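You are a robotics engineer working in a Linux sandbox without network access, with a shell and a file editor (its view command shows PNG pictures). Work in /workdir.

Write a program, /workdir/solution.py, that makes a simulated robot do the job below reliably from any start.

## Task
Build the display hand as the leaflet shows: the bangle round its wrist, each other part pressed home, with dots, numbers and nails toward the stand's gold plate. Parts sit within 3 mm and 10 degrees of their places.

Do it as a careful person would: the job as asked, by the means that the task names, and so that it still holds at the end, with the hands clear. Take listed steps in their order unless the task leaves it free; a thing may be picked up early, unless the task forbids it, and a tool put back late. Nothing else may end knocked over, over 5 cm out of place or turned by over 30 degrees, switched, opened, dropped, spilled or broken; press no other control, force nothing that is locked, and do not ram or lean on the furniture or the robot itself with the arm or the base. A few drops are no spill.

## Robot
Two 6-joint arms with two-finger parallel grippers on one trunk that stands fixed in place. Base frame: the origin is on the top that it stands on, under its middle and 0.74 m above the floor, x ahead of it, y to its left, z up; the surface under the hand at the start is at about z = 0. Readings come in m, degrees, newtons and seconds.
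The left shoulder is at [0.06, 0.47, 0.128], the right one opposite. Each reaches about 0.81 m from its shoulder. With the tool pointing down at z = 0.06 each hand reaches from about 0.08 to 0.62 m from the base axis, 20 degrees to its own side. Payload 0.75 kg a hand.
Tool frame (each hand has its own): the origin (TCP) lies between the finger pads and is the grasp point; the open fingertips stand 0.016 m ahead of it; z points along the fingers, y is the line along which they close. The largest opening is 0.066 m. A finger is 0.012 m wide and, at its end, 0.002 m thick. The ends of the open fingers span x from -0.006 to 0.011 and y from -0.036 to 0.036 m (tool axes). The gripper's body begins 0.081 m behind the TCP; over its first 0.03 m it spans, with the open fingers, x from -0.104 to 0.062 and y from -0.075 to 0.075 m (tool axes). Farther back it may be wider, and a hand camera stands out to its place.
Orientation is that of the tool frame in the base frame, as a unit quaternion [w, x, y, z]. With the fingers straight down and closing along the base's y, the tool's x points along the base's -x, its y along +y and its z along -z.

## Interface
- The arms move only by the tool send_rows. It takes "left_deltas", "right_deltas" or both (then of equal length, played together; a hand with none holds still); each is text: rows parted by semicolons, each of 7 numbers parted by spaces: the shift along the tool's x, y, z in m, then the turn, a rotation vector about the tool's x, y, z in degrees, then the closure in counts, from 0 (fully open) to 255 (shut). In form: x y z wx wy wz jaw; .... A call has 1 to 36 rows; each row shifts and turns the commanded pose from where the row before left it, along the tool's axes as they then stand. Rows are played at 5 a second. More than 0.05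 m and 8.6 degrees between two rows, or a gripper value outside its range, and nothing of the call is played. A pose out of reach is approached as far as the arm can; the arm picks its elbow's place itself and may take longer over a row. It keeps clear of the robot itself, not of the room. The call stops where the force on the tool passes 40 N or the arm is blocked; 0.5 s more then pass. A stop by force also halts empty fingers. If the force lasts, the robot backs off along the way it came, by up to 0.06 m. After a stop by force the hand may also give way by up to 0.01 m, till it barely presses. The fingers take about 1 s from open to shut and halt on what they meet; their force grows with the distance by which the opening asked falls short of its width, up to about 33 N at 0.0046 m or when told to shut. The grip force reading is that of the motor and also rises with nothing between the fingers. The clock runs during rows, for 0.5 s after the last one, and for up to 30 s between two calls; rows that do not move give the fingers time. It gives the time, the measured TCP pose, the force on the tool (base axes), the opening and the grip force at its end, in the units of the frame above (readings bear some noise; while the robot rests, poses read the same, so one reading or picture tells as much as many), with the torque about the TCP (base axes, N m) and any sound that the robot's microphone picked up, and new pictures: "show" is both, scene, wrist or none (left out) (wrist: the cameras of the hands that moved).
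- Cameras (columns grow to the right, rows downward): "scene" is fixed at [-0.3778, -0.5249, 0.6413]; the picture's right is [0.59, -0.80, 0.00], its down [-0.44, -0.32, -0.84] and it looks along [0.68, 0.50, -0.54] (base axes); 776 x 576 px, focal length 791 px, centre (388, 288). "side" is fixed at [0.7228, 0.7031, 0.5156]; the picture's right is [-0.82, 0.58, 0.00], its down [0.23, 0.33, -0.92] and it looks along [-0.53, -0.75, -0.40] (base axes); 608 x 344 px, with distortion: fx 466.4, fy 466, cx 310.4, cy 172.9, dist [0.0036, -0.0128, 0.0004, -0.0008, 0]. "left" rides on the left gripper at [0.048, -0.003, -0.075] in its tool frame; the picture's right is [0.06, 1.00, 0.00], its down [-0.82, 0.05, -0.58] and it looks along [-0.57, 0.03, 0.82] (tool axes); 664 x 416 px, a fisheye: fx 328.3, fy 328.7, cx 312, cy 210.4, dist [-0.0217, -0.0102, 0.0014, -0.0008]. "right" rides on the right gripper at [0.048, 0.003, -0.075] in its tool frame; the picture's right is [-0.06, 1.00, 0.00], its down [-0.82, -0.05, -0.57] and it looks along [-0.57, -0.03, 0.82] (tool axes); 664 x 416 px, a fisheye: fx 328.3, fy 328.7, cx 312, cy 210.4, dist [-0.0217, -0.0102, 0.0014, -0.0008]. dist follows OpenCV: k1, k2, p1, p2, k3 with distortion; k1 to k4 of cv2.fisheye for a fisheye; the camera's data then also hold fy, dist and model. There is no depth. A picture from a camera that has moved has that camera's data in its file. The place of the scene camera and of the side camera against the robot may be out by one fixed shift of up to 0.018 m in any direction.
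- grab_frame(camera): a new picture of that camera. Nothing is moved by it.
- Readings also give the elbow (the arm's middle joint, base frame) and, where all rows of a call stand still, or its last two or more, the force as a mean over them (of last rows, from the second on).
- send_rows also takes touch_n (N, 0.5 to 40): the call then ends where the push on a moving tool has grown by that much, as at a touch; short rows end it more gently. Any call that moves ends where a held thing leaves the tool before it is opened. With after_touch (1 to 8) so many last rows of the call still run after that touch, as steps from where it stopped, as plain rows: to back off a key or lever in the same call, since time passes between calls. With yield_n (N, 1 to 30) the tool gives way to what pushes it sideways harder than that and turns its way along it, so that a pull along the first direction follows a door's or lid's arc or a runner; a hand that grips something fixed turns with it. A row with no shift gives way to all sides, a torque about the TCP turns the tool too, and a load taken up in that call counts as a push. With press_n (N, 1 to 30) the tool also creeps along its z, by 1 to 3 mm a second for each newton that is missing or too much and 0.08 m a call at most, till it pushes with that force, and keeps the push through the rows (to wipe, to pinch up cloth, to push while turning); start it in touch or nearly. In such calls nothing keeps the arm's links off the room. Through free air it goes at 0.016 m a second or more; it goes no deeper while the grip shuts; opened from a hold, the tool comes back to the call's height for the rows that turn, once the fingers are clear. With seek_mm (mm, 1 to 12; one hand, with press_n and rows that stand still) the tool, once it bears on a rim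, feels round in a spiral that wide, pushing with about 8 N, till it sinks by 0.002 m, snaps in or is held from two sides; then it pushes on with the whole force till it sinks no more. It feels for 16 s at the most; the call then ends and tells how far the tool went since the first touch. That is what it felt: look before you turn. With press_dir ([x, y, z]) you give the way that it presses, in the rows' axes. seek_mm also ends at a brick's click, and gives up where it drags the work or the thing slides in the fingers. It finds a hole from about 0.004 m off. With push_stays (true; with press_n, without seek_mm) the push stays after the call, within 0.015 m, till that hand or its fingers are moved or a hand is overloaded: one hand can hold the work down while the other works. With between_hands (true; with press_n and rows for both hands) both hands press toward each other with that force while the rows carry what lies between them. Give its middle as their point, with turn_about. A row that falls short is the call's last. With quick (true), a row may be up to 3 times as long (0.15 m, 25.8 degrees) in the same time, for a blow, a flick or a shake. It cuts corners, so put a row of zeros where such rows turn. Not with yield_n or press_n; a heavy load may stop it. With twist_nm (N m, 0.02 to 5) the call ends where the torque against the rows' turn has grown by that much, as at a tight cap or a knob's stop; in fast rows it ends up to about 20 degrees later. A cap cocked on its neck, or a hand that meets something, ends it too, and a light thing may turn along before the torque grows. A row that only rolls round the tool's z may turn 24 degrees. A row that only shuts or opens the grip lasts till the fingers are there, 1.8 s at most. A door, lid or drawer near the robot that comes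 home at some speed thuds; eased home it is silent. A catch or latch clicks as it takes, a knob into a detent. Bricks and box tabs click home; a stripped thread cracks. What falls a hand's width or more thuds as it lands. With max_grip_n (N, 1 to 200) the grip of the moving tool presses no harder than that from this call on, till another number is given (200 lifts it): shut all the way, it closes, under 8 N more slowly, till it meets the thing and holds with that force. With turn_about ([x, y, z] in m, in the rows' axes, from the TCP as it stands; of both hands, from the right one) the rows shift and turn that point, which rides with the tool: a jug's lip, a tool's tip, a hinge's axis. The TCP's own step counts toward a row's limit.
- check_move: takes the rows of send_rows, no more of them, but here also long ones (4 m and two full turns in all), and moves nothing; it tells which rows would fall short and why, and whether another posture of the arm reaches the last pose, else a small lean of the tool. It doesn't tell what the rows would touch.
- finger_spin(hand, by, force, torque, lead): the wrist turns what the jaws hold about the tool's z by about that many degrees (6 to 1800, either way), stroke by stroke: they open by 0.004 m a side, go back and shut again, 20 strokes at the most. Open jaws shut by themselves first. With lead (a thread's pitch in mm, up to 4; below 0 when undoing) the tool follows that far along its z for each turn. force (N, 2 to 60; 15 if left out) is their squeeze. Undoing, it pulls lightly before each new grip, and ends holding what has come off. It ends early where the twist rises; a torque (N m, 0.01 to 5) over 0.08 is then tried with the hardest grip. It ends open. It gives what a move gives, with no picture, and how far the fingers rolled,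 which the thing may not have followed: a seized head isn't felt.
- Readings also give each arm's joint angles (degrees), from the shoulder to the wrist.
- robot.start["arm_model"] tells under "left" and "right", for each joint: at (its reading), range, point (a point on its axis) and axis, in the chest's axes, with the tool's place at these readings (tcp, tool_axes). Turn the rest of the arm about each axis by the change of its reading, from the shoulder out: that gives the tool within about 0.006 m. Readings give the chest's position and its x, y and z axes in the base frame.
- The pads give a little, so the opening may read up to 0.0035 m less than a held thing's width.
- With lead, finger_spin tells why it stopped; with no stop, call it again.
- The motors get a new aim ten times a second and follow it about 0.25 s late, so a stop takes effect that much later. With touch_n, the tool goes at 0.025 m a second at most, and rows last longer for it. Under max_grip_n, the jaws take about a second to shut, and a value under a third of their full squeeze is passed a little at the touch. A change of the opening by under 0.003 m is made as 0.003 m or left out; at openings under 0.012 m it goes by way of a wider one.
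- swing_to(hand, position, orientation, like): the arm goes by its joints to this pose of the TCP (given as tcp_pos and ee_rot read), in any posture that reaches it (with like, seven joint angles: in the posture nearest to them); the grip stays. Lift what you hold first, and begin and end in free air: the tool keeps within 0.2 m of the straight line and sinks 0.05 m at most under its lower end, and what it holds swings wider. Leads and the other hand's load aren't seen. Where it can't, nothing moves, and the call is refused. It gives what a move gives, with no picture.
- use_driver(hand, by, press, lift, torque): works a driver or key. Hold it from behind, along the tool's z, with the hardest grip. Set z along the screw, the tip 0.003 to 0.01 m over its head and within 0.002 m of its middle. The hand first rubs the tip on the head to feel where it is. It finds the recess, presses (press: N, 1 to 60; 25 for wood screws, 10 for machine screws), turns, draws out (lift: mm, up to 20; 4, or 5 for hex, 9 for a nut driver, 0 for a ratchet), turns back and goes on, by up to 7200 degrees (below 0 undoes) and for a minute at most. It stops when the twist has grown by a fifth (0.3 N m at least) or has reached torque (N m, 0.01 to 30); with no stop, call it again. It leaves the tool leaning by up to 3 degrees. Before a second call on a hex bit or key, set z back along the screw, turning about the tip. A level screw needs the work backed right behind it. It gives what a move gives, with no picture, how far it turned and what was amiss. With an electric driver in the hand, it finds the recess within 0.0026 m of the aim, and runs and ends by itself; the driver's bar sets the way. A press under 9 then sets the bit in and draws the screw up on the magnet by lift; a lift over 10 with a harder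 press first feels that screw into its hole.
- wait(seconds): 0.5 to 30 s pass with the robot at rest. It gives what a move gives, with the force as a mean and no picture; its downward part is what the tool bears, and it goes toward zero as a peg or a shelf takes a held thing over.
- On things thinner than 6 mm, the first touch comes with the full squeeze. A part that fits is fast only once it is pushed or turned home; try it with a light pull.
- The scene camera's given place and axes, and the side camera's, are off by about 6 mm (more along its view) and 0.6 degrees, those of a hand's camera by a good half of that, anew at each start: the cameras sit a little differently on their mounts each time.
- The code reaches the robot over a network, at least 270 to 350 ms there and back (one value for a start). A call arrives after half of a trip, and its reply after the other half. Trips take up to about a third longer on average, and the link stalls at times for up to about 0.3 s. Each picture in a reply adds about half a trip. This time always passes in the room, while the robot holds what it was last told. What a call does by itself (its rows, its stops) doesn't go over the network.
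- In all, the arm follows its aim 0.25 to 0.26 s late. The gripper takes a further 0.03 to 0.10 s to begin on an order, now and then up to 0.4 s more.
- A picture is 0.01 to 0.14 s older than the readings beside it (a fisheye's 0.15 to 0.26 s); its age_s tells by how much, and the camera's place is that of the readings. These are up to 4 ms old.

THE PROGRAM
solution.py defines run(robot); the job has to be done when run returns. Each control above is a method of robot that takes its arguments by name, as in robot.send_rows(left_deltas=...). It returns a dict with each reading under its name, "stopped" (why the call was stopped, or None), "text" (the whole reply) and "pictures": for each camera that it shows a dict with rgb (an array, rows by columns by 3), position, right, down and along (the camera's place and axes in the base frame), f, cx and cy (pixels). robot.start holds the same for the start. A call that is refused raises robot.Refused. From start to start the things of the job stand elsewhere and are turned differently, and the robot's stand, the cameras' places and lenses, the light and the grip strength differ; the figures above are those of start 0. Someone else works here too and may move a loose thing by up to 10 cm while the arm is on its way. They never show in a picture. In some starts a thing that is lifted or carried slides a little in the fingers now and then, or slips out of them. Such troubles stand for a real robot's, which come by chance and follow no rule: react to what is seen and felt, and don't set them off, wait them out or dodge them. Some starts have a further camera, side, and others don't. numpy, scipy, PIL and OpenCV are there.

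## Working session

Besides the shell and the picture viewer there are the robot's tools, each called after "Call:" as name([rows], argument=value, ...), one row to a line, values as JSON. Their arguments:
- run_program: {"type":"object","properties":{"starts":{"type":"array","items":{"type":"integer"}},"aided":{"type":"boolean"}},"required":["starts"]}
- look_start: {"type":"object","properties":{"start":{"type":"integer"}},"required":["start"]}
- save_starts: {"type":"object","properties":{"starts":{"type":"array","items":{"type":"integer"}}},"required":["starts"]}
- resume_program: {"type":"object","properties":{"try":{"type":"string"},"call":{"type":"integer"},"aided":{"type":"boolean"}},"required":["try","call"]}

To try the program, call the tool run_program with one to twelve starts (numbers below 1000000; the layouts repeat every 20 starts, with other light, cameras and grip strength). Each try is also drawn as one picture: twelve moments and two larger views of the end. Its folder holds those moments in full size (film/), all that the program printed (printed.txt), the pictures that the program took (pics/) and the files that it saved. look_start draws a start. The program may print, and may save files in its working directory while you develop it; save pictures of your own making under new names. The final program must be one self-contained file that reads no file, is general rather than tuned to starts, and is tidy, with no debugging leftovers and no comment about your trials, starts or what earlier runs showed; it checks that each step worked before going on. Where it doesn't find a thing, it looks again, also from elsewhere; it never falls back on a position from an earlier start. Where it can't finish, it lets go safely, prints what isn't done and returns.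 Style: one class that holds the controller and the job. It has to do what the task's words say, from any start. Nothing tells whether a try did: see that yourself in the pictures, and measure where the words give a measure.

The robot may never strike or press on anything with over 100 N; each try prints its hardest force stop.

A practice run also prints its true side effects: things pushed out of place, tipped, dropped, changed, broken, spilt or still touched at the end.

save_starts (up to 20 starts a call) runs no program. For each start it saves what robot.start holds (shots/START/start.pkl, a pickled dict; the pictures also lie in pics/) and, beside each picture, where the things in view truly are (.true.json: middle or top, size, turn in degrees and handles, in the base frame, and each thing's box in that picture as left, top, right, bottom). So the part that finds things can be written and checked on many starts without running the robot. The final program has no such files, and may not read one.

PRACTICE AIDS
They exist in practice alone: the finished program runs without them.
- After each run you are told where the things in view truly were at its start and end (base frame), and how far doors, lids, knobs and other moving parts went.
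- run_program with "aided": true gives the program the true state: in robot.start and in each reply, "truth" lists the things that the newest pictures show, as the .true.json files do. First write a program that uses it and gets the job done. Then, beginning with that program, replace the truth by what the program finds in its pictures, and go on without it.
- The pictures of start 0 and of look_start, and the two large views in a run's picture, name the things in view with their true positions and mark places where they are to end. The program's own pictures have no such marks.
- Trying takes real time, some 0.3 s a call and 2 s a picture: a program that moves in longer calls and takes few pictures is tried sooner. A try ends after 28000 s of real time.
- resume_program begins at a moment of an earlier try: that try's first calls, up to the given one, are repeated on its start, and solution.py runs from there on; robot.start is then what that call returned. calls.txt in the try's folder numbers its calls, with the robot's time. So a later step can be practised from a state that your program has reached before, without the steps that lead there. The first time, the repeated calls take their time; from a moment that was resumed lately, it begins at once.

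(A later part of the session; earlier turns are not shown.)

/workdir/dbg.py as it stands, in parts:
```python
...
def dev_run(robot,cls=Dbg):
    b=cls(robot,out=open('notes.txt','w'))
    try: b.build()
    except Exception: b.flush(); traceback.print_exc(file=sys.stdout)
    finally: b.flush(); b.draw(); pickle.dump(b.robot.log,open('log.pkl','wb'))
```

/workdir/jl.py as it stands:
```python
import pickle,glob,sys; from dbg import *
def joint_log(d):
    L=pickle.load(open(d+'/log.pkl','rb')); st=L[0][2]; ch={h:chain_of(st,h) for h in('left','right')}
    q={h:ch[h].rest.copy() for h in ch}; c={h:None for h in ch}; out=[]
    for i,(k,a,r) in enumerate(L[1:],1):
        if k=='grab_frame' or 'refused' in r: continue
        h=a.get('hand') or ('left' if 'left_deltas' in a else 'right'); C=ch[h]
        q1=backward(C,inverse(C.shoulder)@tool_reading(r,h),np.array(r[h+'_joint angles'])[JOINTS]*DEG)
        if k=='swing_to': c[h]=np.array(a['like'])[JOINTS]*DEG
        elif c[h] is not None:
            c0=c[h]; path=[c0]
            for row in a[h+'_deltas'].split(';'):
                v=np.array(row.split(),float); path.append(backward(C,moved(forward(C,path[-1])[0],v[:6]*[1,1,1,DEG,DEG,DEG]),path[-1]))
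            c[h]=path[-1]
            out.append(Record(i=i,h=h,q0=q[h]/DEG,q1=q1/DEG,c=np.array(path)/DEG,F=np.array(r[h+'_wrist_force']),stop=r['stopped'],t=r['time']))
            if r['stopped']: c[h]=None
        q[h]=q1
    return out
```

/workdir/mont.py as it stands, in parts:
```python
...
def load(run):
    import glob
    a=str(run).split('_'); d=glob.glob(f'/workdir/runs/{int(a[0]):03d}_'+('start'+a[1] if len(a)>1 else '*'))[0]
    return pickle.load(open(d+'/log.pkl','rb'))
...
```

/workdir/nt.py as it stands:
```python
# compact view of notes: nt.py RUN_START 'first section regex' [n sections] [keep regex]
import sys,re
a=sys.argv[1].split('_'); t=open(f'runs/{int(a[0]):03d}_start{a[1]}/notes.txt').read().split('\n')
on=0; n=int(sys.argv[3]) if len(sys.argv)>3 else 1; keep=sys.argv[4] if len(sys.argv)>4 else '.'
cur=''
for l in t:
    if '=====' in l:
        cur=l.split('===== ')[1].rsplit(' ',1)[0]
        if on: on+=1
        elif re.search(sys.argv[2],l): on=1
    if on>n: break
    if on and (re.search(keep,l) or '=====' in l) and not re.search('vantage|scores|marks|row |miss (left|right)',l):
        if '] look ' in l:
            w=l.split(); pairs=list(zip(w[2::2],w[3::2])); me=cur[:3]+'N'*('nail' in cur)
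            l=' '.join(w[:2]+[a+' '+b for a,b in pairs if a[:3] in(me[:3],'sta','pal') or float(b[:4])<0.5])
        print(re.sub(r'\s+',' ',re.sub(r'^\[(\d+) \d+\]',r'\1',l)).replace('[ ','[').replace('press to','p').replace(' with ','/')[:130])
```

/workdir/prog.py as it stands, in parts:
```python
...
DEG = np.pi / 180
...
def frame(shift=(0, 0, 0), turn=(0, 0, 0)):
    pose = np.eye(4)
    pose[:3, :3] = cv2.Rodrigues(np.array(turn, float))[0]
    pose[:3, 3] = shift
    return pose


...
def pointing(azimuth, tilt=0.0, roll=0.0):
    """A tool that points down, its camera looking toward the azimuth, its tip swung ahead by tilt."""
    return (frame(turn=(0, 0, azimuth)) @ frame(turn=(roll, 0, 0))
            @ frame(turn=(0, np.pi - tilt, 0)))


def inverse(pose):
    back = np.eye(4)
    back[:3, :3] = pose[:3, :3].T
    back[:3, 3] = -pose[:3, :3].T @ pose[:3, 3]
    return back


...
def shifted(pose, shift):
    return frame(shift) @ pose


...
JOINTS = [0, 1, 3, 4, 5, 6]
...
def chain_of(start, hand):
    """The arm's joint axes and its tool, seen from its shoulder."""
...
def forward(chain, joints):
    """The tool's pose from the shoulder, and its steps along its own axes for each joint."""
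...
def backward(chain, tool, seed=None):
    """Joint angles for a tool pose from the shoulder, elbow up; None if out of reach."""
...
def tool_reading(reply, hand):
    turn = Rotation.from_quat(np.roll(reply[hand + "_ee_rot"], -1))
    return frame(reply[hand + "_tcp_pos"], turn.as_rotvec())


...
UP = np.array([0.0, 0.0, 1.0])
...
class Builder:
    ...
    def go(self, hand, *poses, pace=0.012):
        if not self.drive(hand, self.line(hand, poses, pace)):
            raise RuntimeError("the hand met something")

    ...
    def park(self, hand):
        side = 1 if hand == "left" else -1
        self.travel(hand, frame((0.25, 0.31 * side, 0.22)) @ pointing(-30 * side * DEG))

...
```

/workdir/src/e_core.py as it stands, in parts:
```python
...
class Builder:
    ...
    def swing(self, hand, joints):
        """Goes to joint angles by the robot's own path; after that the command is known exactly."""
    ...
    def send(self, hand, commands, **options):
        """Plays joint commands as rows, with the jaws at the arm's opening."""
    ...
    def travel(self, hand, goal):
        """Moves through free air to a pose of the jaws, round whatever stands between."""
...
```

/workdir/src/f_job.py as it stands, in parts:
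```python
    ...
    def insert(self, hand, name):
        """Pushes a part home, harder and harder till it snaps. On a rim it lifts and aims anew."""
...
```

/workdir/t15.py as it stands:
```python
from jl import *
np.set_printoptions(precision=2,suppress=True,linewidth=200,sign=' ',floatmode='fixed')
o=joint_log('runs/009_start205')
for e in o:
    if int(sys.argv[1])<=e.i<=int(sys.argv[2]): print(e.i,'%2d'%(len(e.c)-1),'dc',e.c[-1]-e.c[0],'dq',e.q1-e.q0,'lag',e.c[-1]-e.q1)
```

```bash
cd /workdir && mv nt.py notes.py; rm -f __pycache__/nt.*; (python t15.py 329 337; python t15.py 360 367;  python t15.py 186 194) 2>&1 | tail -30
```

```text
329  3 dc [-0.11 -1.91  6.79 -0.23 -5.28 -0.53] dq [-0.07 -2.25  7.40  0.09 -5.48 -0.68] lag [-0.11 -1.42 -0.97 -0.28  0.07 -0.14]
331  2 dc [-0.09 -0.89  1.27  0.38 -1.34  0.20] dq [ 0.03 -0.53  0.62 -0.11 -0.86  0.03] lag [-0.24 -1.79 -0.33  0.20 -0.41  0.02]
332  2 dc [-0.08 -0.00  0.00  0.11  1.01  0.14] dq [ 0.04 -0.23  0.25  0.20  0.26  0.06] lag [-0.36 -1.56 -0.58  0.11  0.33  0.09]
333  2 dc [-0.11 -0.00  0.00 -0.40 -1.04  0.09] dq [-0.18 -0.15  0.32 -0.43 -0.98  0.29] lag [-0.29 -1.41 -0.90  0.14  0.28 -0.11]
334  2 dc [-0.00 -0.00 -0.00  0.37  0.35 -0.28] dq [ 0.01  0.06 -0.09  0.23  0.15  0.04] lag [-0.30 -1.47 -0.81  0.28  0.48 -0.42]
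335  2 dc [-0.00 -0.00  0.00  0.11  0.17 -0.14] dq [-0.01  0.01 -0.03  0.30  0.65 -0.08] lag [-0.29 -1.49 -0.77  0.09 -0.00 -0.48]
336  4 dc [ 0.25 -0.54  2.05 -0.21 -1.86 -0.09] dq [-0.01 -0.74  1.85  0.03 -1.68 -0.21] lag [-0.03 -1.28 -0.57 -0.15 -0.18 -0.36]
337  4 dc [-0.00  1.77  0.81 -0.00 -0.71  0.38] dq [ 0.02 -0.18  0.29 -0.04 -0.36  0.03] lag [-0.06  0.66 -0.05 -0.11 -0.53 -0.01]
360  3 dc [-0.07 -1.18  5.18 -0.25 -4.41 -0.47] dq [-0.02 -1.22  5.12 -0.01 -4.16 -0.15] lag [-0.27 -1.57 -0.75 -0.17 -0.18 -0.35]
362  2 dc [-0.06 -0.00  0.00  0.32 -0.61  0.50] dq [-0.02  0.02  0.03  0.05 -0.53  0.25] lag [-0.30 -1.59 -0.78  0.10 -0.26 -0.10]
363  2 dc [-0.04 -0.00  0.00  0.00  0.95 -0.37] dq [ 0.04 -0.03  0.04 -0.08  0.47  0.02] lag [-0.38 -1.56 -0.82  0.18  0.22 -0.49]
364  2 dc [-0.06 -0.00 -0.00  0.01 -0.77 -0.08] dq [-0.07 -0.03 -0.49  0.08  0.03 -0.08] lag [-0.37 -1.53 -0.33  0.11 -0.58 -0.50]
365  4 dc [-0.02 -0.73  1.99  0.01 -2.01 -0.03] dq [ 0.06 -0.36  1.73 -0.11 -1.87  0.13] lag [-0.45 -1.91 -0.07  0.22 -0.72 -0.66]
366  4 dc [-0.00 -0.16  1.33  0.00 -1.17  0.00] dq [-0.05 -0.31  1.07  0.01 -1.34 -0.06] lag [-0.40 -1.75  0.19  0.21 -0.55 -0.59]
367  4 dc [-0.00 -0.07  0.58  0.00 -0.52  0.00] dq [-0.01 -0.70  1.22  0.03 -1.26 -0.03] lag [-0.39 -1.12 -0.45  0.18  0.19 -0.56]
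186  3 dc [-0.26 -0.32  2.61 -0.34 -2.37 -0.31] dq [-0.26 -0.08  1.52 -0.06 -1.54 -0.09] lag [-0.28 -1.66 -0.11 -0.29 -0.44 -0.40]
188  2 dc [-0.29 -0.74  1.94  0.70 -2.02 -0.01] dq [-0.14 -0.57  2.21  0.21 -2.35 -0.02] lag [-0.43 -1.83 -0.37  0.20 -0.10 -0.39]
189  2 dc [-0.12 -0.00  0.00  0.09  0.97 -0.02] dq [-0.28 -0.08  0.08  0.28  0.78 -0.21] lag [-0.27 -1.75 -0.46  0.01  0.09 -0.20]
190  2 dc [ 0.19  0.00 -0.00 -0.39 -0.88  0.26] dq [ 0.16 -0.04  0.07 -0.56 -0.61  0.06] lag [-0.23 -1.70 -0.52  0.18 -0.19  0.00]
191  2 dc [-0.11  0.00 -0.00  0.29 -0.10  0.05] dq [-0.06 -0.00  0.01  0.28 -0.20  0.39] lag [-0.29 -1.70 -0.54  0.19 -0.09 -0.33]
192  2 dc [-0.00  0.00 -0.00  0.09  0.42 -0.22] dq [-0.01 -0.14  0.21  0.26 -0.10 -0.08] lag [-0.27 -1.56 -0.74  0.02  0.44 -0.47]
193  4 dc [ 0.08 -0.34  1.72 -0.09 -1.80 -0.15] dq [-0.03 -0.32  1.10  0.03 -0.94 -0.31] lag [-0.16 -1.58 -0.12 -0.09 -0.43 -0.31]
194  4 dc [ 0.00  1.53  0.67 -0.00 -0.62  0.16] dq [ 0.02 -0.24  0.36  0.02 -0.69  0.04] lag [-0.18  0.20  0.20 -0.11 -0.36 -0.18]
```

```bash
cd /workdir && cat > t16.py <<'EOF'
from jl import *
np.set_printoptions(precision=2,suppress=True,linewidth=200,sign=' ',floatmode='fixed')
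d='runs/009_start205'; o=joint_log(d); L=pickle.load(open(d+'/log.pkl','rb')); ch={h:chain_of(L[0][2],h) for h in('left','right')}
for e in o:
    r=L[e.i][2]; T,J=forward(ch[e.h],e.q1*DEG); R=T[:3,:3]
    w=np.r_[R.T@r[e.h+'_wrist_force'],R.T@r[e.h+'_torque']]; e.tau=-J.T@w; e.lag=e.c[-1]-e.q1; e.qr=np.array(r[e.h+'_joint angles'])[JOINTS]
    if int(sys.argv[1])<=e.i<=int(sys.argv[2]): print(e.i,'lag',e.lag,'tau/K',e.tau/STIFFNESS/DEG,'q-qr',e.q1-e.qr)
A=[e for e in o if e.h=='right' and e.q1[0]>60 and abs(e.F[2])<7]
for j in range(6):
    x=np.array([e.lag[j] for e in A]); y=np.array([e.tau[j] for e in A]); p=np.polyfit(x,y,1); print(j,len(A),'K %.0f'%(p[0]/DEG),'zero %.2f'%(-p[1]/p[0]),'res deg %.2f'%(np.std(y-np.polyval(p,x))/p[0]),'lag sd %.2f'%x.std(), 'tau',np.percentile(y,[2,10,50,90,98]))
EOF
python t16.py 360 367 2>&1 | tail -30
```

```text
360 lag [-0.27 -1.57 -0.75 -0.17 -0.18 -0.35] tau/K [-0.19  0.05  0.66 -0.50  3.52  0.00] q-qr [ 0.02 -0.04 -0.02  0.07  0.02  0.07]
362 lag [-0.30 -1.59 -0.78  0.10 -0.26 -0.10] tau/K [ 0.11  0.03  0.35  0.86  1.76  0.10] q-qr [-0.00  0.07  0.01  0.02  0.09  0.02]
363 lag [-0.38 -1.56 -0.82  0.18  0.22 -0.49] tau/K [-0.19 -0.16  0.20 -0.66  1.99  0.03] q-qr [ 0.04  0.05  0.05 -0.06 -0.04  0.04]
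364 lag [-0.37 -1.53 -0.33  0.11 -0.58 -0.50] tau/K [ 0.02 -0.02  0.18 -0.22  1.04  0.07] q-qr [-0.03 -0.08  0.06  0.03 -0.01 -0.04]
365 lag [-0.45 -1.91 -0.07  0.22 -0.72 -0.66] tau/K [-1.08  0.09  0.71 -1.92  3.58 -0.15] q-qr [ 0.03 -0.04 -0.01  0.02  0.12  0.09]
366 lag [-0.40 -1.75  0.19  0.21 -0.55 -0.59] tau/K [-0.92  0.32  0.83 -1.27  3.37  0.11] q-qr [-0.03 -0.05  0.16  0.04 -0.12  0.03]
367 lag [-0.39 -1.12 -0.45  0.18  0.19 -0.56] tau/K [ 0.03  0.29  0.78  0.39  3.31  0.06] q-qr [-0.04 -0.05  0.18  0.06 -0.17 -0.00]
0 125 K 28 zero -0.19 res deg 0.54 lag sd 0.16 tau [-0.62 -0.33  0.00  0.32  0.58]
1 125 K -17 zero -0.88 res deg -3.00 lag sd 0.79 tau [-1.46 -1.29  0.16  1.14  2.00]
2 125 K 124 zero -1.08 res deg 0.79 lag sd 0.57 tau [-2.79 -2.55  1.11  2.88  3.43]
3 125 K 1 zero 0.67 res deg 7.71 lag sd 0.17 tau [-0.24 -0.14 -0.02  0.15  0.20]
4 125 K -87 zero 0.41 res deg -1.06 lag sd 0.39 tau [-2.35 -2.01  1.08  2.38  2.62]
5 125 K 2 zero -0.10 res deg 0.85 lag sd 0.22 tau [-0.05 -0.04 -0.00  0.03  0.04]
```

```bash
cd /workdir && cat > exp1.py <<'EOF'
from dbg import *
class C(Dbg):
    def build(s):
        h='right'; arm=s.arms[h]; s.last_seen={}
        s.park(h); g=frame((0.25,-0.03,0.26))@pointing(65*DEG,5*DEG)
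        s.travel(h,g); s.go(h,shifted(g,-UP*0.02))
        def step(j,d):
            c=arm.asked.copy(); c[j]+=d*DEG; s.send(h,[c,c])
        for _ in range(3): step(0,0)
        for j,d,n in ((4,0.12,8),(2,0.2,9),(1,0.2,9),(0,0.07,7),(3,0.12,7)):
            for k in range(n): step(j,d)
            step(j,0)
            for k in range(n+2): step(j,-d)
            step(j,0)
EOF
cat > solution.py <<'EOF'
import sys; sys.path.insert(0,'/workdir')
from exp1 import *
def run(robot): dev_run(robot,C)
EOF
```

```text
(no output)
```

Call:
run_program(starts=[205], aided=true)

```text
start 205: the program ran to its end; ended at 145 s after 107 calls; force stops 0; side effects: none; picture: runs/010_start205/film.png
truly, at the start (base frame, m): hand stand middle [0.255, -0.001, 0.017], turned 79.0 degrees; jade bangle middle [0.265, 0.304, 0.01], turned -86.0 degrees; wrist piece middle [0.272, 0.205, 0.032], turned -86.0 degrees; palm piece middle [0.373, 0.264, 0.046], turned -86.0 degrees; thumb piece middle [0.356, -0.291, 0.031], turned -95.0 degrees; index finger piece middle [0.366, -0.181, 0.038], turned -95.0 degrees; middle finger piece middle [0.353, -0.328, 0.044], turned -95.0 degrees; ring finger piece middle [0.363, -0.217, 0.041], turned -95.0 degrees; little finger piece middle [0.36, -0.254, 0.033], turned -95.0 degrees; red nail tip middle [0.272, -0.21, 0.021], turned -95.0 degrees; pink nail tip middle [0.263, -0.321, 0.021], turned -95.0 degrees; gold nail tip middle [0.275, -0.173, 0.021], turned -95.0 degrees; purple nail tip middle [0.269, -0.247, 0.021], turned -95.0 degrees; teal nail tip middle [0.266, -0.284, 0.021], turned -95.0 degrees; white finger tray middle [0.31, -0.25, 0.009], turned -95.0 degrees; grey hand part tray middle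 [0.313, 0.26, 0.006], turned -86.0 degrees
truly, at the end (base frame, m): hand stand middle [0.255, -0.001, 0.017], turned 79.0 degrees; jade bangle middle [0.265, 0.304, 0.01], turned -86.0 degrees; wrist piece middle [0.272, 0.205, 0.032], turned -86.0 degrees; palm piece middle [0.373, 0.264, 0.046], turned -86.0 degrees; thumb piece middle [0.356, -0.291, 0.031], turned -95.0 degrees; index finger piece middle [0.366, -0.181, 0.038], turned -95.0 degrees; middle finger piece middle [0.353, -0.328, 0.044], turned -95.0 degrees; ring finger piece middle [0.363, -0.217, 0.041], turned -95.0 degrees; little finger piece middle [0.36, -0.254, 0.033], turned -95.0 degrees; red nail tip middle [0.272, -0.21, 0.021], turned -95.0 degrees; pink nail tip middle [0.263, -0.321, 0.021], turned -95.0 degrees; gold nail tip middle [0.275, -0.173, 0.021], turned -95.0 degrees; purple nail tip middle [0.269, -0.247, 0.021], turned -95.0 degrees; teal nail tip middle [0.266, -0.284, 0.021], turned -95.0 degrees; grey hand part tray middle [0.313, 0.26, 0.006], turned -86.0 degrees; white finger tray middle [0.31, -0.25, 0.009], turned -95.0 degrees
```

```bash
cd /workdir && cat > t17.py <<'EOF'
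from jl import *
np.set_printoptions(precision=2,suppress=True,linewidth=200,sign=' ',floatmode='fixed')
d='runs/010_start205'; o=joint_log(d); L=pickle.load(open(d+'/log.pkl','rb')); ch={h:chain_of(L[0][2],h) for h in('left','right')}
e0=[e for e in o if e.i==5][0]
for e in o:
    r=L[e.i][2]; T,J=forward(ch[e.h],e.q1*DEG); R=T[:3,:3]
    w=np.r_[R.T@r[e.h+'_wrist_force'],R.T@r[e.h+'_torque']]; e.tau=-J.T@w
    dc=e.c[-1]-e.c[0]; j=np.abs(dc).argmax()
    if int(sys.argv[1])<=e.i<=int(sys.argv[2]): print(e.i,j if abs(dc[j])>0.01 else '-','%5.2f'%(e.c[-1]-e0.c[-1])[j],((e.q1-e0.q1)*100).round().astype(int),(e.tau[:3]*10).round().astype(int))
EOF
python t17.py 4 107 2>&1 | tail -105
```

```text
4 2  0.00 [  0   4 -14   0  10   0] [  2   3  25]
5 -  0.00 [ 0  0  0  0  0  0] [  4   5  26]
6 -  0.00 [ 0  0  0  0  0  0] [  0   3  25]
7 -  0.00 [ 0  0  0  0  0  0] [-3  1 24]
8 4  0.12 [  0   1  -3   0   2 -10] [ 1 -2 13]
9 4  0.24 [  0  -7   7   0   0 -10] [ 5 -1 24]
10 4  0.36 [  0  -7   7   0   0 -10] [-5  3 27]
11 4  0.48 [  0  -7   7   0   0 -10] [-2  4 25]
12 4  0.60 [ -1 -10   5  -9  11  -2] [  4   3  27]
13 4  0.72 [ -5  -5   2   1  44 -31] [ 1 -6  4]
14 4  0.84 [ -5  -9  12   1  38 -30] [  0   4  25]
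15 4  0.96 [ -5  -9  12   1  38 -30] [  2   3  24]
16 -  0.00 [ -5  -9  12   1  38 -30] [  3   4  27]
17 4  0.84 [ -5  -9  12   1  38 -30] [  1   4  25]
18 4  0.72 [ -1 -11  15  -8  44 -28] [-3 -7  1]
19 4  0.60 [ -1 -11  15  -8  44 -28] [ 0 -5  4]
20 4  0.48 [ -1 -11  15  -8  44 -28] [  1 -11   2]
21 4  0.36 [ -4 -20  30  -2   6 -29] [  0   4  26]
22 4  0.24 [ -4 -20  30  -2   6 -29] [  0   5  28]
23 4  0.12 [ -4 -20  28  -2   8 -29] [ 3 -2 11]
24 4  0.00 [ -4 -20  28  -2   8 -29] [ -4 -11 -10]
25 4 -0.12 [  0 -21  27   1  -6 -25] [ 1 -5 11]
26 4 -0.24 [  9 -20  28   0  -7 -17] [ -1 -11  -1]
27 - -0.00 [  9 -20  28   0  -7 -17] [-1 -8 -1]
28 2  0.20 [ 12 -15  27  -6 -22 -14] [  2   2  23]
29 2  0.40 [ 10 -25  78  -6 -63 -16] [-2  1 25]
30 2  0.60 [  9 -40 113   0 -72 -16] [-1  3 25]
31 2  0.80 [  8 -41 114   1 -32 -17] [ -1 -13 -11]
32 2  1.00 [  8 -41 114   1 -32 -17] [  0   1  12]
33 2  1.20 [ 10 -37 140  -3 -46 -16] [-2 -2 24]
34 2  1.40 [ 11 -47 173  -6 -52 -15] [  0 -12  -3]
35 2  1.60 [ 11 -47 173  -6 -52 -15] [  2   1  13]
36 2  1.80 [  5 -37 198   4 -53 -20] [-1  5 24]
37 -  0.00 [  5 -37 198   4 -53 -20] [  2   7  25]
38 2  1.60 [  5 -37 198   4 -53 -20] [  3 -13  -3]
39 2  1.40 [ 10 -41 194  -5 -39 -16] [  0 -15 -11]
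40 2  1.20 [  6 -39 176   4 -29 -18] [-1 -1 13]
41 2  1.00 [  8 -38 111  -3 -15 -17] [  0 -16 -12]
42 2  0.80 [ 11 -39  94  -9  -7 -16] [ 5 -6 -3]
43 2  0.60 [ 15 -41  96 -10 -49 -11] [  2   1  16]
44 2  0.40 [ 15 -41  96 -10 -49 -11] [-2 -6  5]
45 2  0.20 [ 12 -36  47  -6 -20 -14] [  1 -11 -13]
46 2  0.01 [ 12 -47  67 -10 -55 -15] [ 4 -6  7]
47 2 -0.19 [ 14 -41  10 -10 -45 -13] [ 0 -7 -7]
48 2 -0.39 [ 11 -33 -30 -10 -13 -16] [ -1 -13 -14]
49 - -0.00 [ 11 -33 -30 -10 -13 -16] [-2 -4 -2]
50 1  0.19 [ 15 -46 -12 -10 -59 -12] [  2   3  16]
51 1  0.39 [ 13 -46   4 -10 -76 -14] [  2   5  17]
52 1  0.59 [ 11 -34  33  -7 -91 -15] [  0   7  18]
53 1  0.79 [ 13 -30   5 -10 -52 -14] [ -3 -12 -22]
54 1  0.99 [ 13 -30   5 -10 -52 -14] [  4  -5 -15]
55 1  1.19 [ 14 -44  29 -14 -87 -13] [  6  11  12]
56 1  1.39 [ 13 -18  25 -10 -82 -14] [  3 -11 -20]
57 1  1.59 [ 13 -18  25 -10 -82 -14] [  1  -1 -11]
58 1  1.79 [ 11   2  19  -7 -72 -16] [-1  9  0]
59 -  0.00 [ 11   2  19  -7 -72 -16] [ 3  3 -4]
60 1  1.59 [ 11  15  15 -10 -65 -15] [  3 -10 -25]
61 1  1.38 [  7  24 -44  -3  -5 -19] [  2  -6 -24]
62 1  1.18 [ 10  18 -31  -7 -37 -16] [-1 11 12]
63 1  0.98 [ 10  15 -23  -6 -43 -17] [  3  10  18]
64 1  0.78 [ 10  15 -23  -6 -43 -17] [ 2 -5 -1]
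65 1  0.58 [ 11  19 -18  -7 -52 -15] [  5   4  24]
66 1  0.38 [ 13  29 -28 -10 -36 -13] [ 1 -7  7]
67 1  0.18 [ 14  -3   4 -13 -61 -13] [  0   4  27]
68 1 -0.02 [ 14  -3   6 -13 -63 -13] [-2 -8  4]
69 1 -0.22 [ 13 -22  10 -13 -48 -14] [-1 -7  6]
70 1 -0.42 [ 15 -23 -14 -13 -24 -12] [ -1 -19  -7]
71 -  0.00 [ 15 -23 -14 -13 -24 -12] [  4 -14  -3]
72 0  0.07 [ 15 -23 -14 -13 -24 -12] [  0 -16  -6]
73 0  0.14 [  9 -19 -45  -3  -3 -33] [ 0 -9  1]
74 0  0.21 [ 18 -18 -47  -3  -1 -40] [  0 -19  -8]
75 0  0.28 [ 18 -18 -47  -3  -1 -40] [  2 -10  -3]
76 0  0.35 [ 33 -24 -38 -10 -14 -35] [  1 -12  -3]
77 0  0.42 [ 44 -29 -28 -11 -19 -30] [  1 -12  -3]
78 0  0.49 [ 44 -29 -28 -11 -19 -30] [ -5 -12  -4]
79 -  0.49 [ 44 -29 -28 -11 -19 -30] [  2 -11  -5]
80 0  0.42 [ 44 -29 -28 -11 -19 -30] [ -4 -13  -4]
81 0  0.35 [ 40 -35 -26  -1 -22 -33] [-2 -3 14]
82 0  0.28 [ 46 -45 -19  -7 -29 -38] [-2 -1 19]
83 0  0.21 [ 46 -45 -19  -7 -29 -38] [-1 -1 20]
84 0  0.14 [ 46 -45 -19  -7 -29 -38] [-7 -1 19]
85 0  0.07 [ 40 -45 -20  -7 -27 -43] [  0   1  19]
86 0  0.00 [ 33 -59 -22 -10 -36 -35] [  0   3  27]
87 0 -0.07 [ 30 -57 -23 -10 -37 -29] [  0   0  22]
88 0 -0.14 [ 13 -60 -13 -10 -45 -29] [ 0 -5  6]
89 - -0.14 [ 13 -60 -13 -10 -45 -29] [-1 -7  4]
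90 3  0.12 [ 13 -60 -13 -10 -45 -29] [-1  7 29]
91 3  0.24 [ -7 -69   2  27 -61 -36] [ 0 -5 10]
92 3  0.36 [ -7 -69   2  27 -61 -36] [ 1 -3 11]
93 3  0.48 [ -7 -69   2  27 -61 -36] [  1 -13  -9]
94 3  0.60 [ -7 -69   0  27 -58 -36] [  3 -13 -11]
95 3  0.72 [ -9 -65  -6  59 -50 -33] [ 0 -8 -8]
96 3  0.84 [ -9 -65  -6  59 -50 -33] [ 2 -5 10]
97 - -0.14 [ -9 -65  -6  59 -50 -33] [ 1 -6  9]
98 3  0.72 [ -9 -65  -6  59 -50 -33] [  2 -12  -8]
99 3  0.60 [ -9 -65  -6  59 -50 -33] [ -1 -11  -7]
100 3  0.48 [ -4 -65 -10  49 -39 -29] [ -2 -12  -8]
101 3  0.36 [ -4 -65 -10  49 -39 -29] [ -1 -14 -11]
102 3  0.24 [ -4 -65 -13  49 -37 -29] [  0 -12  -7]
103 3  0.12 [ -7 -66  -9   7 -39 -31] [ 2 -8  1]
104 3 -0.00 [ -7 -66  -9   7 -39 -31] [ 2 -9  0]
105 3 -0.12 [ -7 -66 -12   7 -37 -31] [-1 -5  3]
106 3 -0.24 [ -6 -69  -7   7 -39 -30] [  0 -16 -11]
107 - -0.14 [ -6 -69  -7   7 -39 -30] [ -4 -13 -12]
```

```bash
cd /workdir && cat > t18.py <<'EOF'
from jl import *
np.set_printoptions(precision=2,suppress=True,linewidth=200,sign=' ',floatmode='fixed')
d='runs/010_start205'; o=joint_log(d); L=pickle.load(open(d+'/log.pkl','rb')); C=chain_of(L[0][2],'right')
o=[e for e in o if e.i>=5]
print(L[8][1]['right_deltas'], L[28][1]['right_deltas'])
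F=np.array([np.r_[L[e.i][2]['right_wrist_force'],L[e.i][2]['right_torque']] for e in o])
u,s,vt=np.linalg.svd(F[:,:3]-F[:,:3].mean(0),full_matrices=False); print('F sv',s/10,vt)
rad=np.array([np.cos(o[0].q1[0]*DEG),np.sin(o[0].q1[0]*DEG),0]); tan=np.cross(UP,rad)
print('q',o[0].q1); T,J=forward(C,o[0].q1*DEG); Jw=np.r_[T[:3,:3]@J[:3],T[:3,:3]@J[3:]]
print('rad',rad@Jw[:3],'z',Jw[2])
G=np.c_[F[:,:3]@rad,F[:,2],F[:,3:]@tan*10]
print('wrench per unit joint torque', [(j,(lambda w:np.array([w[:3]@rad,w[2],w[3:]@tan*10]))(-np.linalg.inv(Jw.T)[:,j])) for j in (1,2,4)])
u,s,vt=np.linalg.svd(G-G.mean(0),full_matrices=False); print(s/10,vt)
for e,g in zip(o,G):
    if 7<=e.i<=30 or 48<=e.i<=62: print(e.i,g,(e.c[-1]-e.q1)[[1,2,4]],np.delete(L[e.i][2]['right_joint angles'],2)[[1,2,4]])
EOF
python t18.py 2>&1 | tail -55
```

```text
0.000418 -0.000008 -0.000001 0.002346 0.119977 -0.000007 0; 0.000000 0.000000 0.000000 0.000000 0.000000 0.000000 0 0.000607 -0.000010 0.001042 0.003929 0.199961 -0.000301 0; 0.000000 0.000000 0.000000 0.000000 0.000000 0.000000 0
F sv [ 5.72  1.22  0.48] [[-0.36 -0.83 -0.43]
 [-0.08 -0.43  0.90]
 [-0.93  0.36  0.09]]
q [66.44 21.70 59.05 -0.05 95.32  1.64]
rad [ 0.00  0.11 -0.15  0.00 -0.20 -0.00] z [-0.00 -0.48 -0.31 -0.00 -0.01 -0.00]
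wrench per unit joint torque [(1, array([-4.35, -0.71, -8.77])), (2, array([  6.80,   4.48,  14.16])), (4, array([ -2.44,  -3.77, -15.39]))]
[ 5.83  1.43  0.67] [[-0.88 -0.43 -0.19]
 [-0.45  0.67  0.59]
 [-0.12  0.61 -0.79]]
7 [ 10.83   2.90   1.81] [-0.72 -1.60 -0.04] [ 21.80  58.90  95.40]
8 [ 6.36  0.80 -0.68] [-0.72 -1.57  0.05] [ 21.80  58.90  95.40]
9 [ 11.55   2.30   0.16] [-0.65 -1.67  0.20] [ 21.70  59.00  95.40]
10 [ 11.38   3.30   0.38] [-0.65 -1.67  0.32] [ 21.70  59.00  95.40]
11 [ 10.28   3.10   0.21] [-0.65 -1.67  0.44] [ 21.70  59.00  95.40]
12 [11.38  3.10 -0.08] [-0.62 -1.65  0.45] [ 21.60  59.10  95.40]
13 [ 3.52 -0.90 -1.63] [-0.67 -1.62  0.24] [ 21.60  59.10  95.70]
14 [10.26  2.90 -0.82] [-0.63 -1.72  0.42] [ 21.60  59.20  95.70]
15 [10.01  2.70 -0.45] [-0.63 -1.72  0.54] [ 21.60  59.20  95.70]
16 [11.07  3.20 -0.43] [-0.63 -1.72  0.54] [ 21.60  59.20  95.70]
17 [10.20  3.10 -0.42] [-0.63 -1.72  0.42] [ 21.60  59.20  95.70]
18 [ 2.32 -1.40 -1.87] [-0.60 -1.75  0.24] [ 21.60  59.20  95.80]
19 [ 2.69 -0.80 -2.02] [-0.60 -1.75  0.12] [ 21.60  59.20  95.80]
20 [ 3.61 -1.90 -2.02] [-0.60 -1.75  0.00] [ 21.60  59.20  95.80]
21 [ 10.83   3.60   1.72] [-0.52 -1.91  0.27] [ 21.50  59.20  95.50]
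22 [ 11.60   4.10   2.22] [-0.52 -1.91  0.15] [ 21.50  59.20  95.50]
23 [ 5.91  1.00  0.90] [-0.52 -1.88  0.00] [ 21.50  59.20  95.50]
24 [-1.48 -2.90 -0.74] [-0.52 -1.88 -0.12] [ 21.60  59.20  95.50]
25 [ 6.88  1.00  2.17] [-0.51 -1.87 -0.10] [ 21.50  59.20  95.30]
26 [ 2.78 -1.40  0.91] [-0.51 -1.88 -0.20] [ 21.60  59.20  95.30]
27 [ 2.02 -0.90  1.63] [-0.51 -1.88 -0.20] [ 21.50  59.20  95.30]
28 [ 10.46   3.10   2.10] [-0.57 -1.67 -0.06] [ 21.50  59.30  95.00]
29 [ 11.36   3.20   2.25] [-0.46 -1.99  0.35] [ 21.50  59.80  94.70]
30 [ 10.62   3.40   2.12] [-0.32 -2.13  0.45] [ 21.30  60.10  94.60]
48 [-2.46 -3.70 -1.51] [-0.39 -1.69 -0.15] [ 21.30  58.80  95.10]
49 [ 0.47 -0.60  0.57] [-0.39 -1.69 -0.15] [ 21.30  58.80  95.10]
50 [ 6.52  2.60  2.09] [-0.06 -1.87  0.30] [ 21.30  58.80  94.90]
51 [ 6.78  2.80  1.41] [ 0.14 -2.03  0.48] [ 21.30  58.90  94.70]
52 [ 6.54  3.30  1.91] [ 0.22 -2.32  0.62] [ 21.30  59.40  94.30]
53 [-6.56 -4.40 -1.94] [ 0.37 -2.04  0.24] [ 21.30  59.20  94.70]
54 [-5.29 -2.40 -0.25] [ 0.57 -2.04  0.24] [ 21.30  59.20  94.70]
55 [ 2.17  3.20  1.73] [ 0.91 -2.28  0.58] [ 21.30  59.20  94.50]
56 [-6.17 -4.10 -1.65] [ 0.86 -2.23  0.54] [ 21.60  59.20  94.60]
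57 [-4.62 -1.30  0.07] [ 1.06 -2.23  0.54] [ 21.60  59.20  94.60]
58 [-3.03  1.20 -0.46] [ 1.06 -2.18  0.43] [ 21.70  59.20  94.60]
59 [-2.77  0.10  0.25] [ 1.06 -2.18  0.43] [ 21.70  59.20  94.60]
60 [-8.72 -4.30 -1.67] [ 0.72 -2.13  0.36] [ 21.90  59.10  94.80]
61 [-9.33 -3.80 -1.98] [ 0.43 -1.54 -0.23] [ 21.90  58.60  95.20]
62 [ 2.65  3.30  2.00] [ 0.29 -1.66  0.09] [ 21.90  58.70  95.00]
```

```bash
cd /workdir && cat > exp1.py <<'EOF'
from dbg import *
class C(Dbg):
    def build(s):
        h='right'; arm=s.arms[h]; s.last_seen={}
        s.park(h); g=frame((0.25,-0.03,0.26))@pointing(65*DEG,5*DEG)
        s.travel(h,g); s.go(h,shifted(g,-UP*0.02))
        def step(j,d):
            c=arm.asked.copy(); c[j]+=d*DEG; s.swing(h,c-(arm.rising+arm.falling)/2)
        step(0,0)
        for j,d,n in ((4,0.12,7),(2,0.2,7),(1,0.2,8),(0,0.07,6),(3,0.12,6)):
            for k in range(n): step(j,d)
            for k in range(n+1): step(j,-d)
            s.send(h,[arm.asked])
EOF
cat > t19.py <<'EOF'
from jl import *
d=sys.argv[1]; L=pickle.load(open(d+'/log.pkl','rb')); C=chain_of(L[0][2],'right'); q0=None
for i,(k,a,r) in enumerate(L[5:],5):
    if 'refused' in r: print(i,r); continue
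    q=backward(C,inverse(C.shoulder)@tool_reading(r,'right'),np.array(r['right_joint angles'])[JOINTS]*DEG)/DEG
    c1=np.array(a['like'])[JOINTS] if k=='swing_to' else c
    if q0 is None: q0=q; c0=c=c1
    j=np.abs(c1-c).argmax(); print(i,'%.0f'%r['time'],j if np.abs(c1-c).max()>0.01 else k[:2],'%d'%round((c1-c0)[j]*100),*((q-q0)*100).round().astype(int),'|',*np.round(r['right_wrist_force'][1:]).astype(int)); c=c1
EOF
```

```text
(no output)
```

Call:
run_program(starts=[205], aided=true)

```text
start 205: the program ran to its end; ended at 97 s after 83 calls; force stops 0; side effects: none; picture: runs/011_start205/film.png
truly, at the start (base frame, m): hand stand middle [0.255, -0.001, 0.017], turned 79.0 degrees; jade bangle middle [0.265, 0.304, 0.01], turned -86.0 degrees; wrist piece middle [0.272, 0.205, 0.032], turned -86.0 degrees; palm piece middle [0.373, 0.264, 0.046], turned -86.0 degrees; thumb piece middle [0.356, -0.291, 0.031], turned -95.0 degrees; index finger piece middle [0.366, -0.181, 0.038], turned -95.0 degrees; middle finger piece middle [0.353, -0.328, 0.044], turned -95.0 degrees; ring finger piece middle [0.363, -0.217, 0.041], turned -95.0 degrees; little finger piece middle [0.36, -0.254, 0.033], turned -95.0 degrees; red nail tip middle [0.272, -0.21, 0.021], turned -95.0 degrees; pink nail tip middle [0.263, -0.321, 0.021], turned -95.0 degrees; gold nail tip middle [0.275, -0.173, 0.021], turned -95.0 degrees; purple nail tip middle [0.269, -0.247, 0.021], turned -95.0 degrees; teal nail tip middle [0.266, -0.284, 0.021], turned -95.0 degrees; white finger tray middle [0.31, -0.25, 0.009], turned -95.0 degrees; grey hand part tray middle [0.313, 0.26, 0.006], turned -86.0 degrees
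truly, at the end (base frame, m): hand stand middle [0.255, -0.001, 0.017], turned 79.0 degrees; jade bangle middle [0.265, 0.304, 0.01], turned -86.0 degrees; wrist piece middle [0.272, 0.205, 0.032], turned -86.0 degrees; palm piece middle [0.373, 0.264, 0.046], turned -86.0 degrees; thumb piece middle [0.356, -0.291, 0.031], turned -95.0 degrees; index finger piece middle [0.366, -0.181, 0.038], turned -95.0 degrees; middle finger piece middle [0.353, -0.328, 0.044], turned -95.0 degrees; ring finger piece middle [0.363, -0.217, 0.041], turned -95.0 degrees; little finger piece middle [0.36, -0.254, 0.033], turned -95.0 degrees; red nail tip middle [0.272, -0.21, 0.021], turned -95.0 degrees; pink nail tip middle [0.263, -0.321, 0.021], turned -95.0 degrees; gold nail tip middle [0.275, -0.173, 0.021], turned -95.0 degrees; purple nail tip middle [0.269, -0.247, 0.021], turned -95.0 degrees; teal nail tip middle [0.266, -0.284, 0.021], turned -95.0 degrees; grey hand part tray middle [0.313, 0.26, 0.006], turned -86.0 degrees; white finger tray middle [0.31, -0.25, 0.009], turned -95.0 degrees
```

```bash
cd /workdir && python t19.py runs/011_start205 2>&1 | tail -85
```

```text
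5 10 sw 0 0 0 0 0 0 0 | -8 -4
6 11 4 12 0 14 -22 0 8 0 | -8 -4
7 12 4 24 0 13 -19 0 6 0 | -1 0
8 14 4 36 0 13 -19 0 6 0 | -1 0
9 15 4 48 8 7 -9 -16 40 -10 | -5 -3
10 16 4 60 8 7 -9 -16 40 -10 | -8 -4
11 17 4 72 8 7 -9 -16 40 -10 | -2 -1
12 18 4 84 8 7 -9 -16 40 -10 | -1 0
13 19 4 72 8 7 -9 -16 40 -10 | -2 0
14 20 4 60 8 7 -9 -16 40 -10 | -1 0
15 21 4 48 8 7 -9 -16 40 -10 | -7 -3
16 22 4 36 8 7 -9 -16 40 -10 | -6 -3
17 24 4 24 5 29 -45 -15 54 -13 | -8 -3
18 25 4 12 6 37 -38 -12 23 -12 | 4 3
19 26 4 0 4 38 -40 -12 24 -13 | -2 -1
20 27 4 -12 4 38 -40 -12 24 -13 | -2 -1
21 28 se 0 4 38 -40 -12 24 -13 | -3 -1
22 29 2 20 4 28 -24 -9 2 -13 | 1 2
23 30 2 40 2 28 0 -9 -22 -15 | 2 2
24 31 2 60 4 29 53 -15 -44 -13 | 3 2
25 32 2 80 2 28 61 -9 -41 -14 | 4 2
26 33 2 100 4 35 70 -15 -26 -13 | 0 1
27 34 2 120 7 32 112 -11 -39 -10 | 4 4
28 36 2 140 7 20 130 -11 -46 -9 | 2 2
29 37 2 120 7 20 130 -11 -46 -9 | -1 -2
30 38 2 100 5 22 96 -11 -14 -12 | -6 -4
31 39 2 80 5 23 94 -11 -11 -12 | -5 -2
32 40 2 60 4 28 33 -12 3 -13 | -8 -4
33 41 2 40 7 29 26 -15 -17 -10 | 3 1
34 42 2 20 6 30 24 -15 -16 -11 | -5 -4
35 44 2 0 4 30 -3 -12 -6 -13 | -6 -4
36 45 2 -20 5 32 -41 -16 6 -13 | -6 -2
37 46 se 0 5 32 -41 -16 6 -13 | -6 -2
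38 47 1 20 2 37 -48 -6 2 -15 | 2 2
39 48 1 40 5 36 -45 -13 -11 -13 | 0 2
40 49 1 60 4 62 -52 -9 -4 -13 | -6 -2
41 50 1 80 4 64 -50 -9 -7 -13 | 0 2
42 51 1 100 9 101 -42 -16 -21 -8 | -3 -1
43 52 1 120 7 95 -30 -12 -43 -10 | 2 3
44 54 1 140 3 127 -37 -12 -26 -14 | -4 -1
45 55 1 160 4 146 -30 -8 -27 -12 | -3 0
46 56 1 140 4 152 -24 -11 -24 -12 | -8 -4
47 57 1 120 4 155 -57 -11 7 -13 | 0 1
48 58 1 100 5 166 -74 -11 13 -12 | 0 -1
49 59 1 80 5 162 -69 -11 11 -12 | 1 -1
50 60 1 60 4 153 -60 -11 11 -13 | -4 -4
51 61 1 40 4 156 -65 -11 13 -13 | 3 0
52 62 1 20 4 156 -65 -11 13 -13 | 2 -2
53 64 1 0 1 153 -60 -8 -4 -16 | 8 2
54 65 1 -20 3 152 -65 -8 2 -14 | 7 0
55 66 se 0 3 152 -65 -8 2 -14 | 6 -1
56 67 0 7 3 152 -65 -8 2 -14 | 6 0
57 68 0 14 25 149 -60 -25 -3 -9 | 5 -2
58 69 0 21 20 116 -42 -18 -19 -23 | 10 3
59 70 0 28 33 120 -48 -19 -18 -26 | 5 0
60 72 0 35 45 116 -45 -19 -17 -24 | 6 0
61 72 0 42 46 115 -44 -19 -17 -23 | 6 1
62 74 0 35 46 115 -44 -19 -17 -23 | 6 0
63 75 0 28 46 115 -44 -19 -17 -23 | 6 0
64 76 0 21 46 116 -46 -19 -15 -23 | 7 0
65 77 0 14 46 116 -46 -19 -15 -23 | 6 1
66 78 0 7 45 116 -47 -19 -15 -30 | 8 0
67 79 0 0 44 117 -49 -19 -14 -31 | 7 1
68 80 0 -7 9 124 -56 -5 5 -33 | 0 -3
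69 81 se -7 5 108 -34 1 -33 -36 | 10 4
70 82 3 12 5 108 -34 1 -33 -36 | 10 4
71 84 3 24 5 108 -34 1 -33 -36 | 10 4
72 85 3 36 8 114 -45 17 -24 -31 | 6 0
73 86 3 48 8 114 -45 17 -24 -31 | 6 0
74 87 3 60 8 114 -45 17 -24 -31 | 5 0
75 88 3 72 6 117 -49 49 -18 -29 | 5 1
76 89 3 60 6 117 -49 49 -18 -29 | 6 -1
77 90 3 48 6 117 -49 49 -18 -29 | 6 0
78 91 3 36 6 117 -49 49 -18 -29 | 5 0
79 92 3 24 6 117 -49 49 -18 -29 | 5 0
80 94 3 12 6 121 -55 46 0 -35 | 0 -3
81 95 3 0 4 120 -60 -8 -12 -38 | 11 4
82 96 3 -12 5 116 -55 -8 -14 -37 | 5 -1
83 97 se -7 5 116 -55 -8 -14 -37 | 5 0
```

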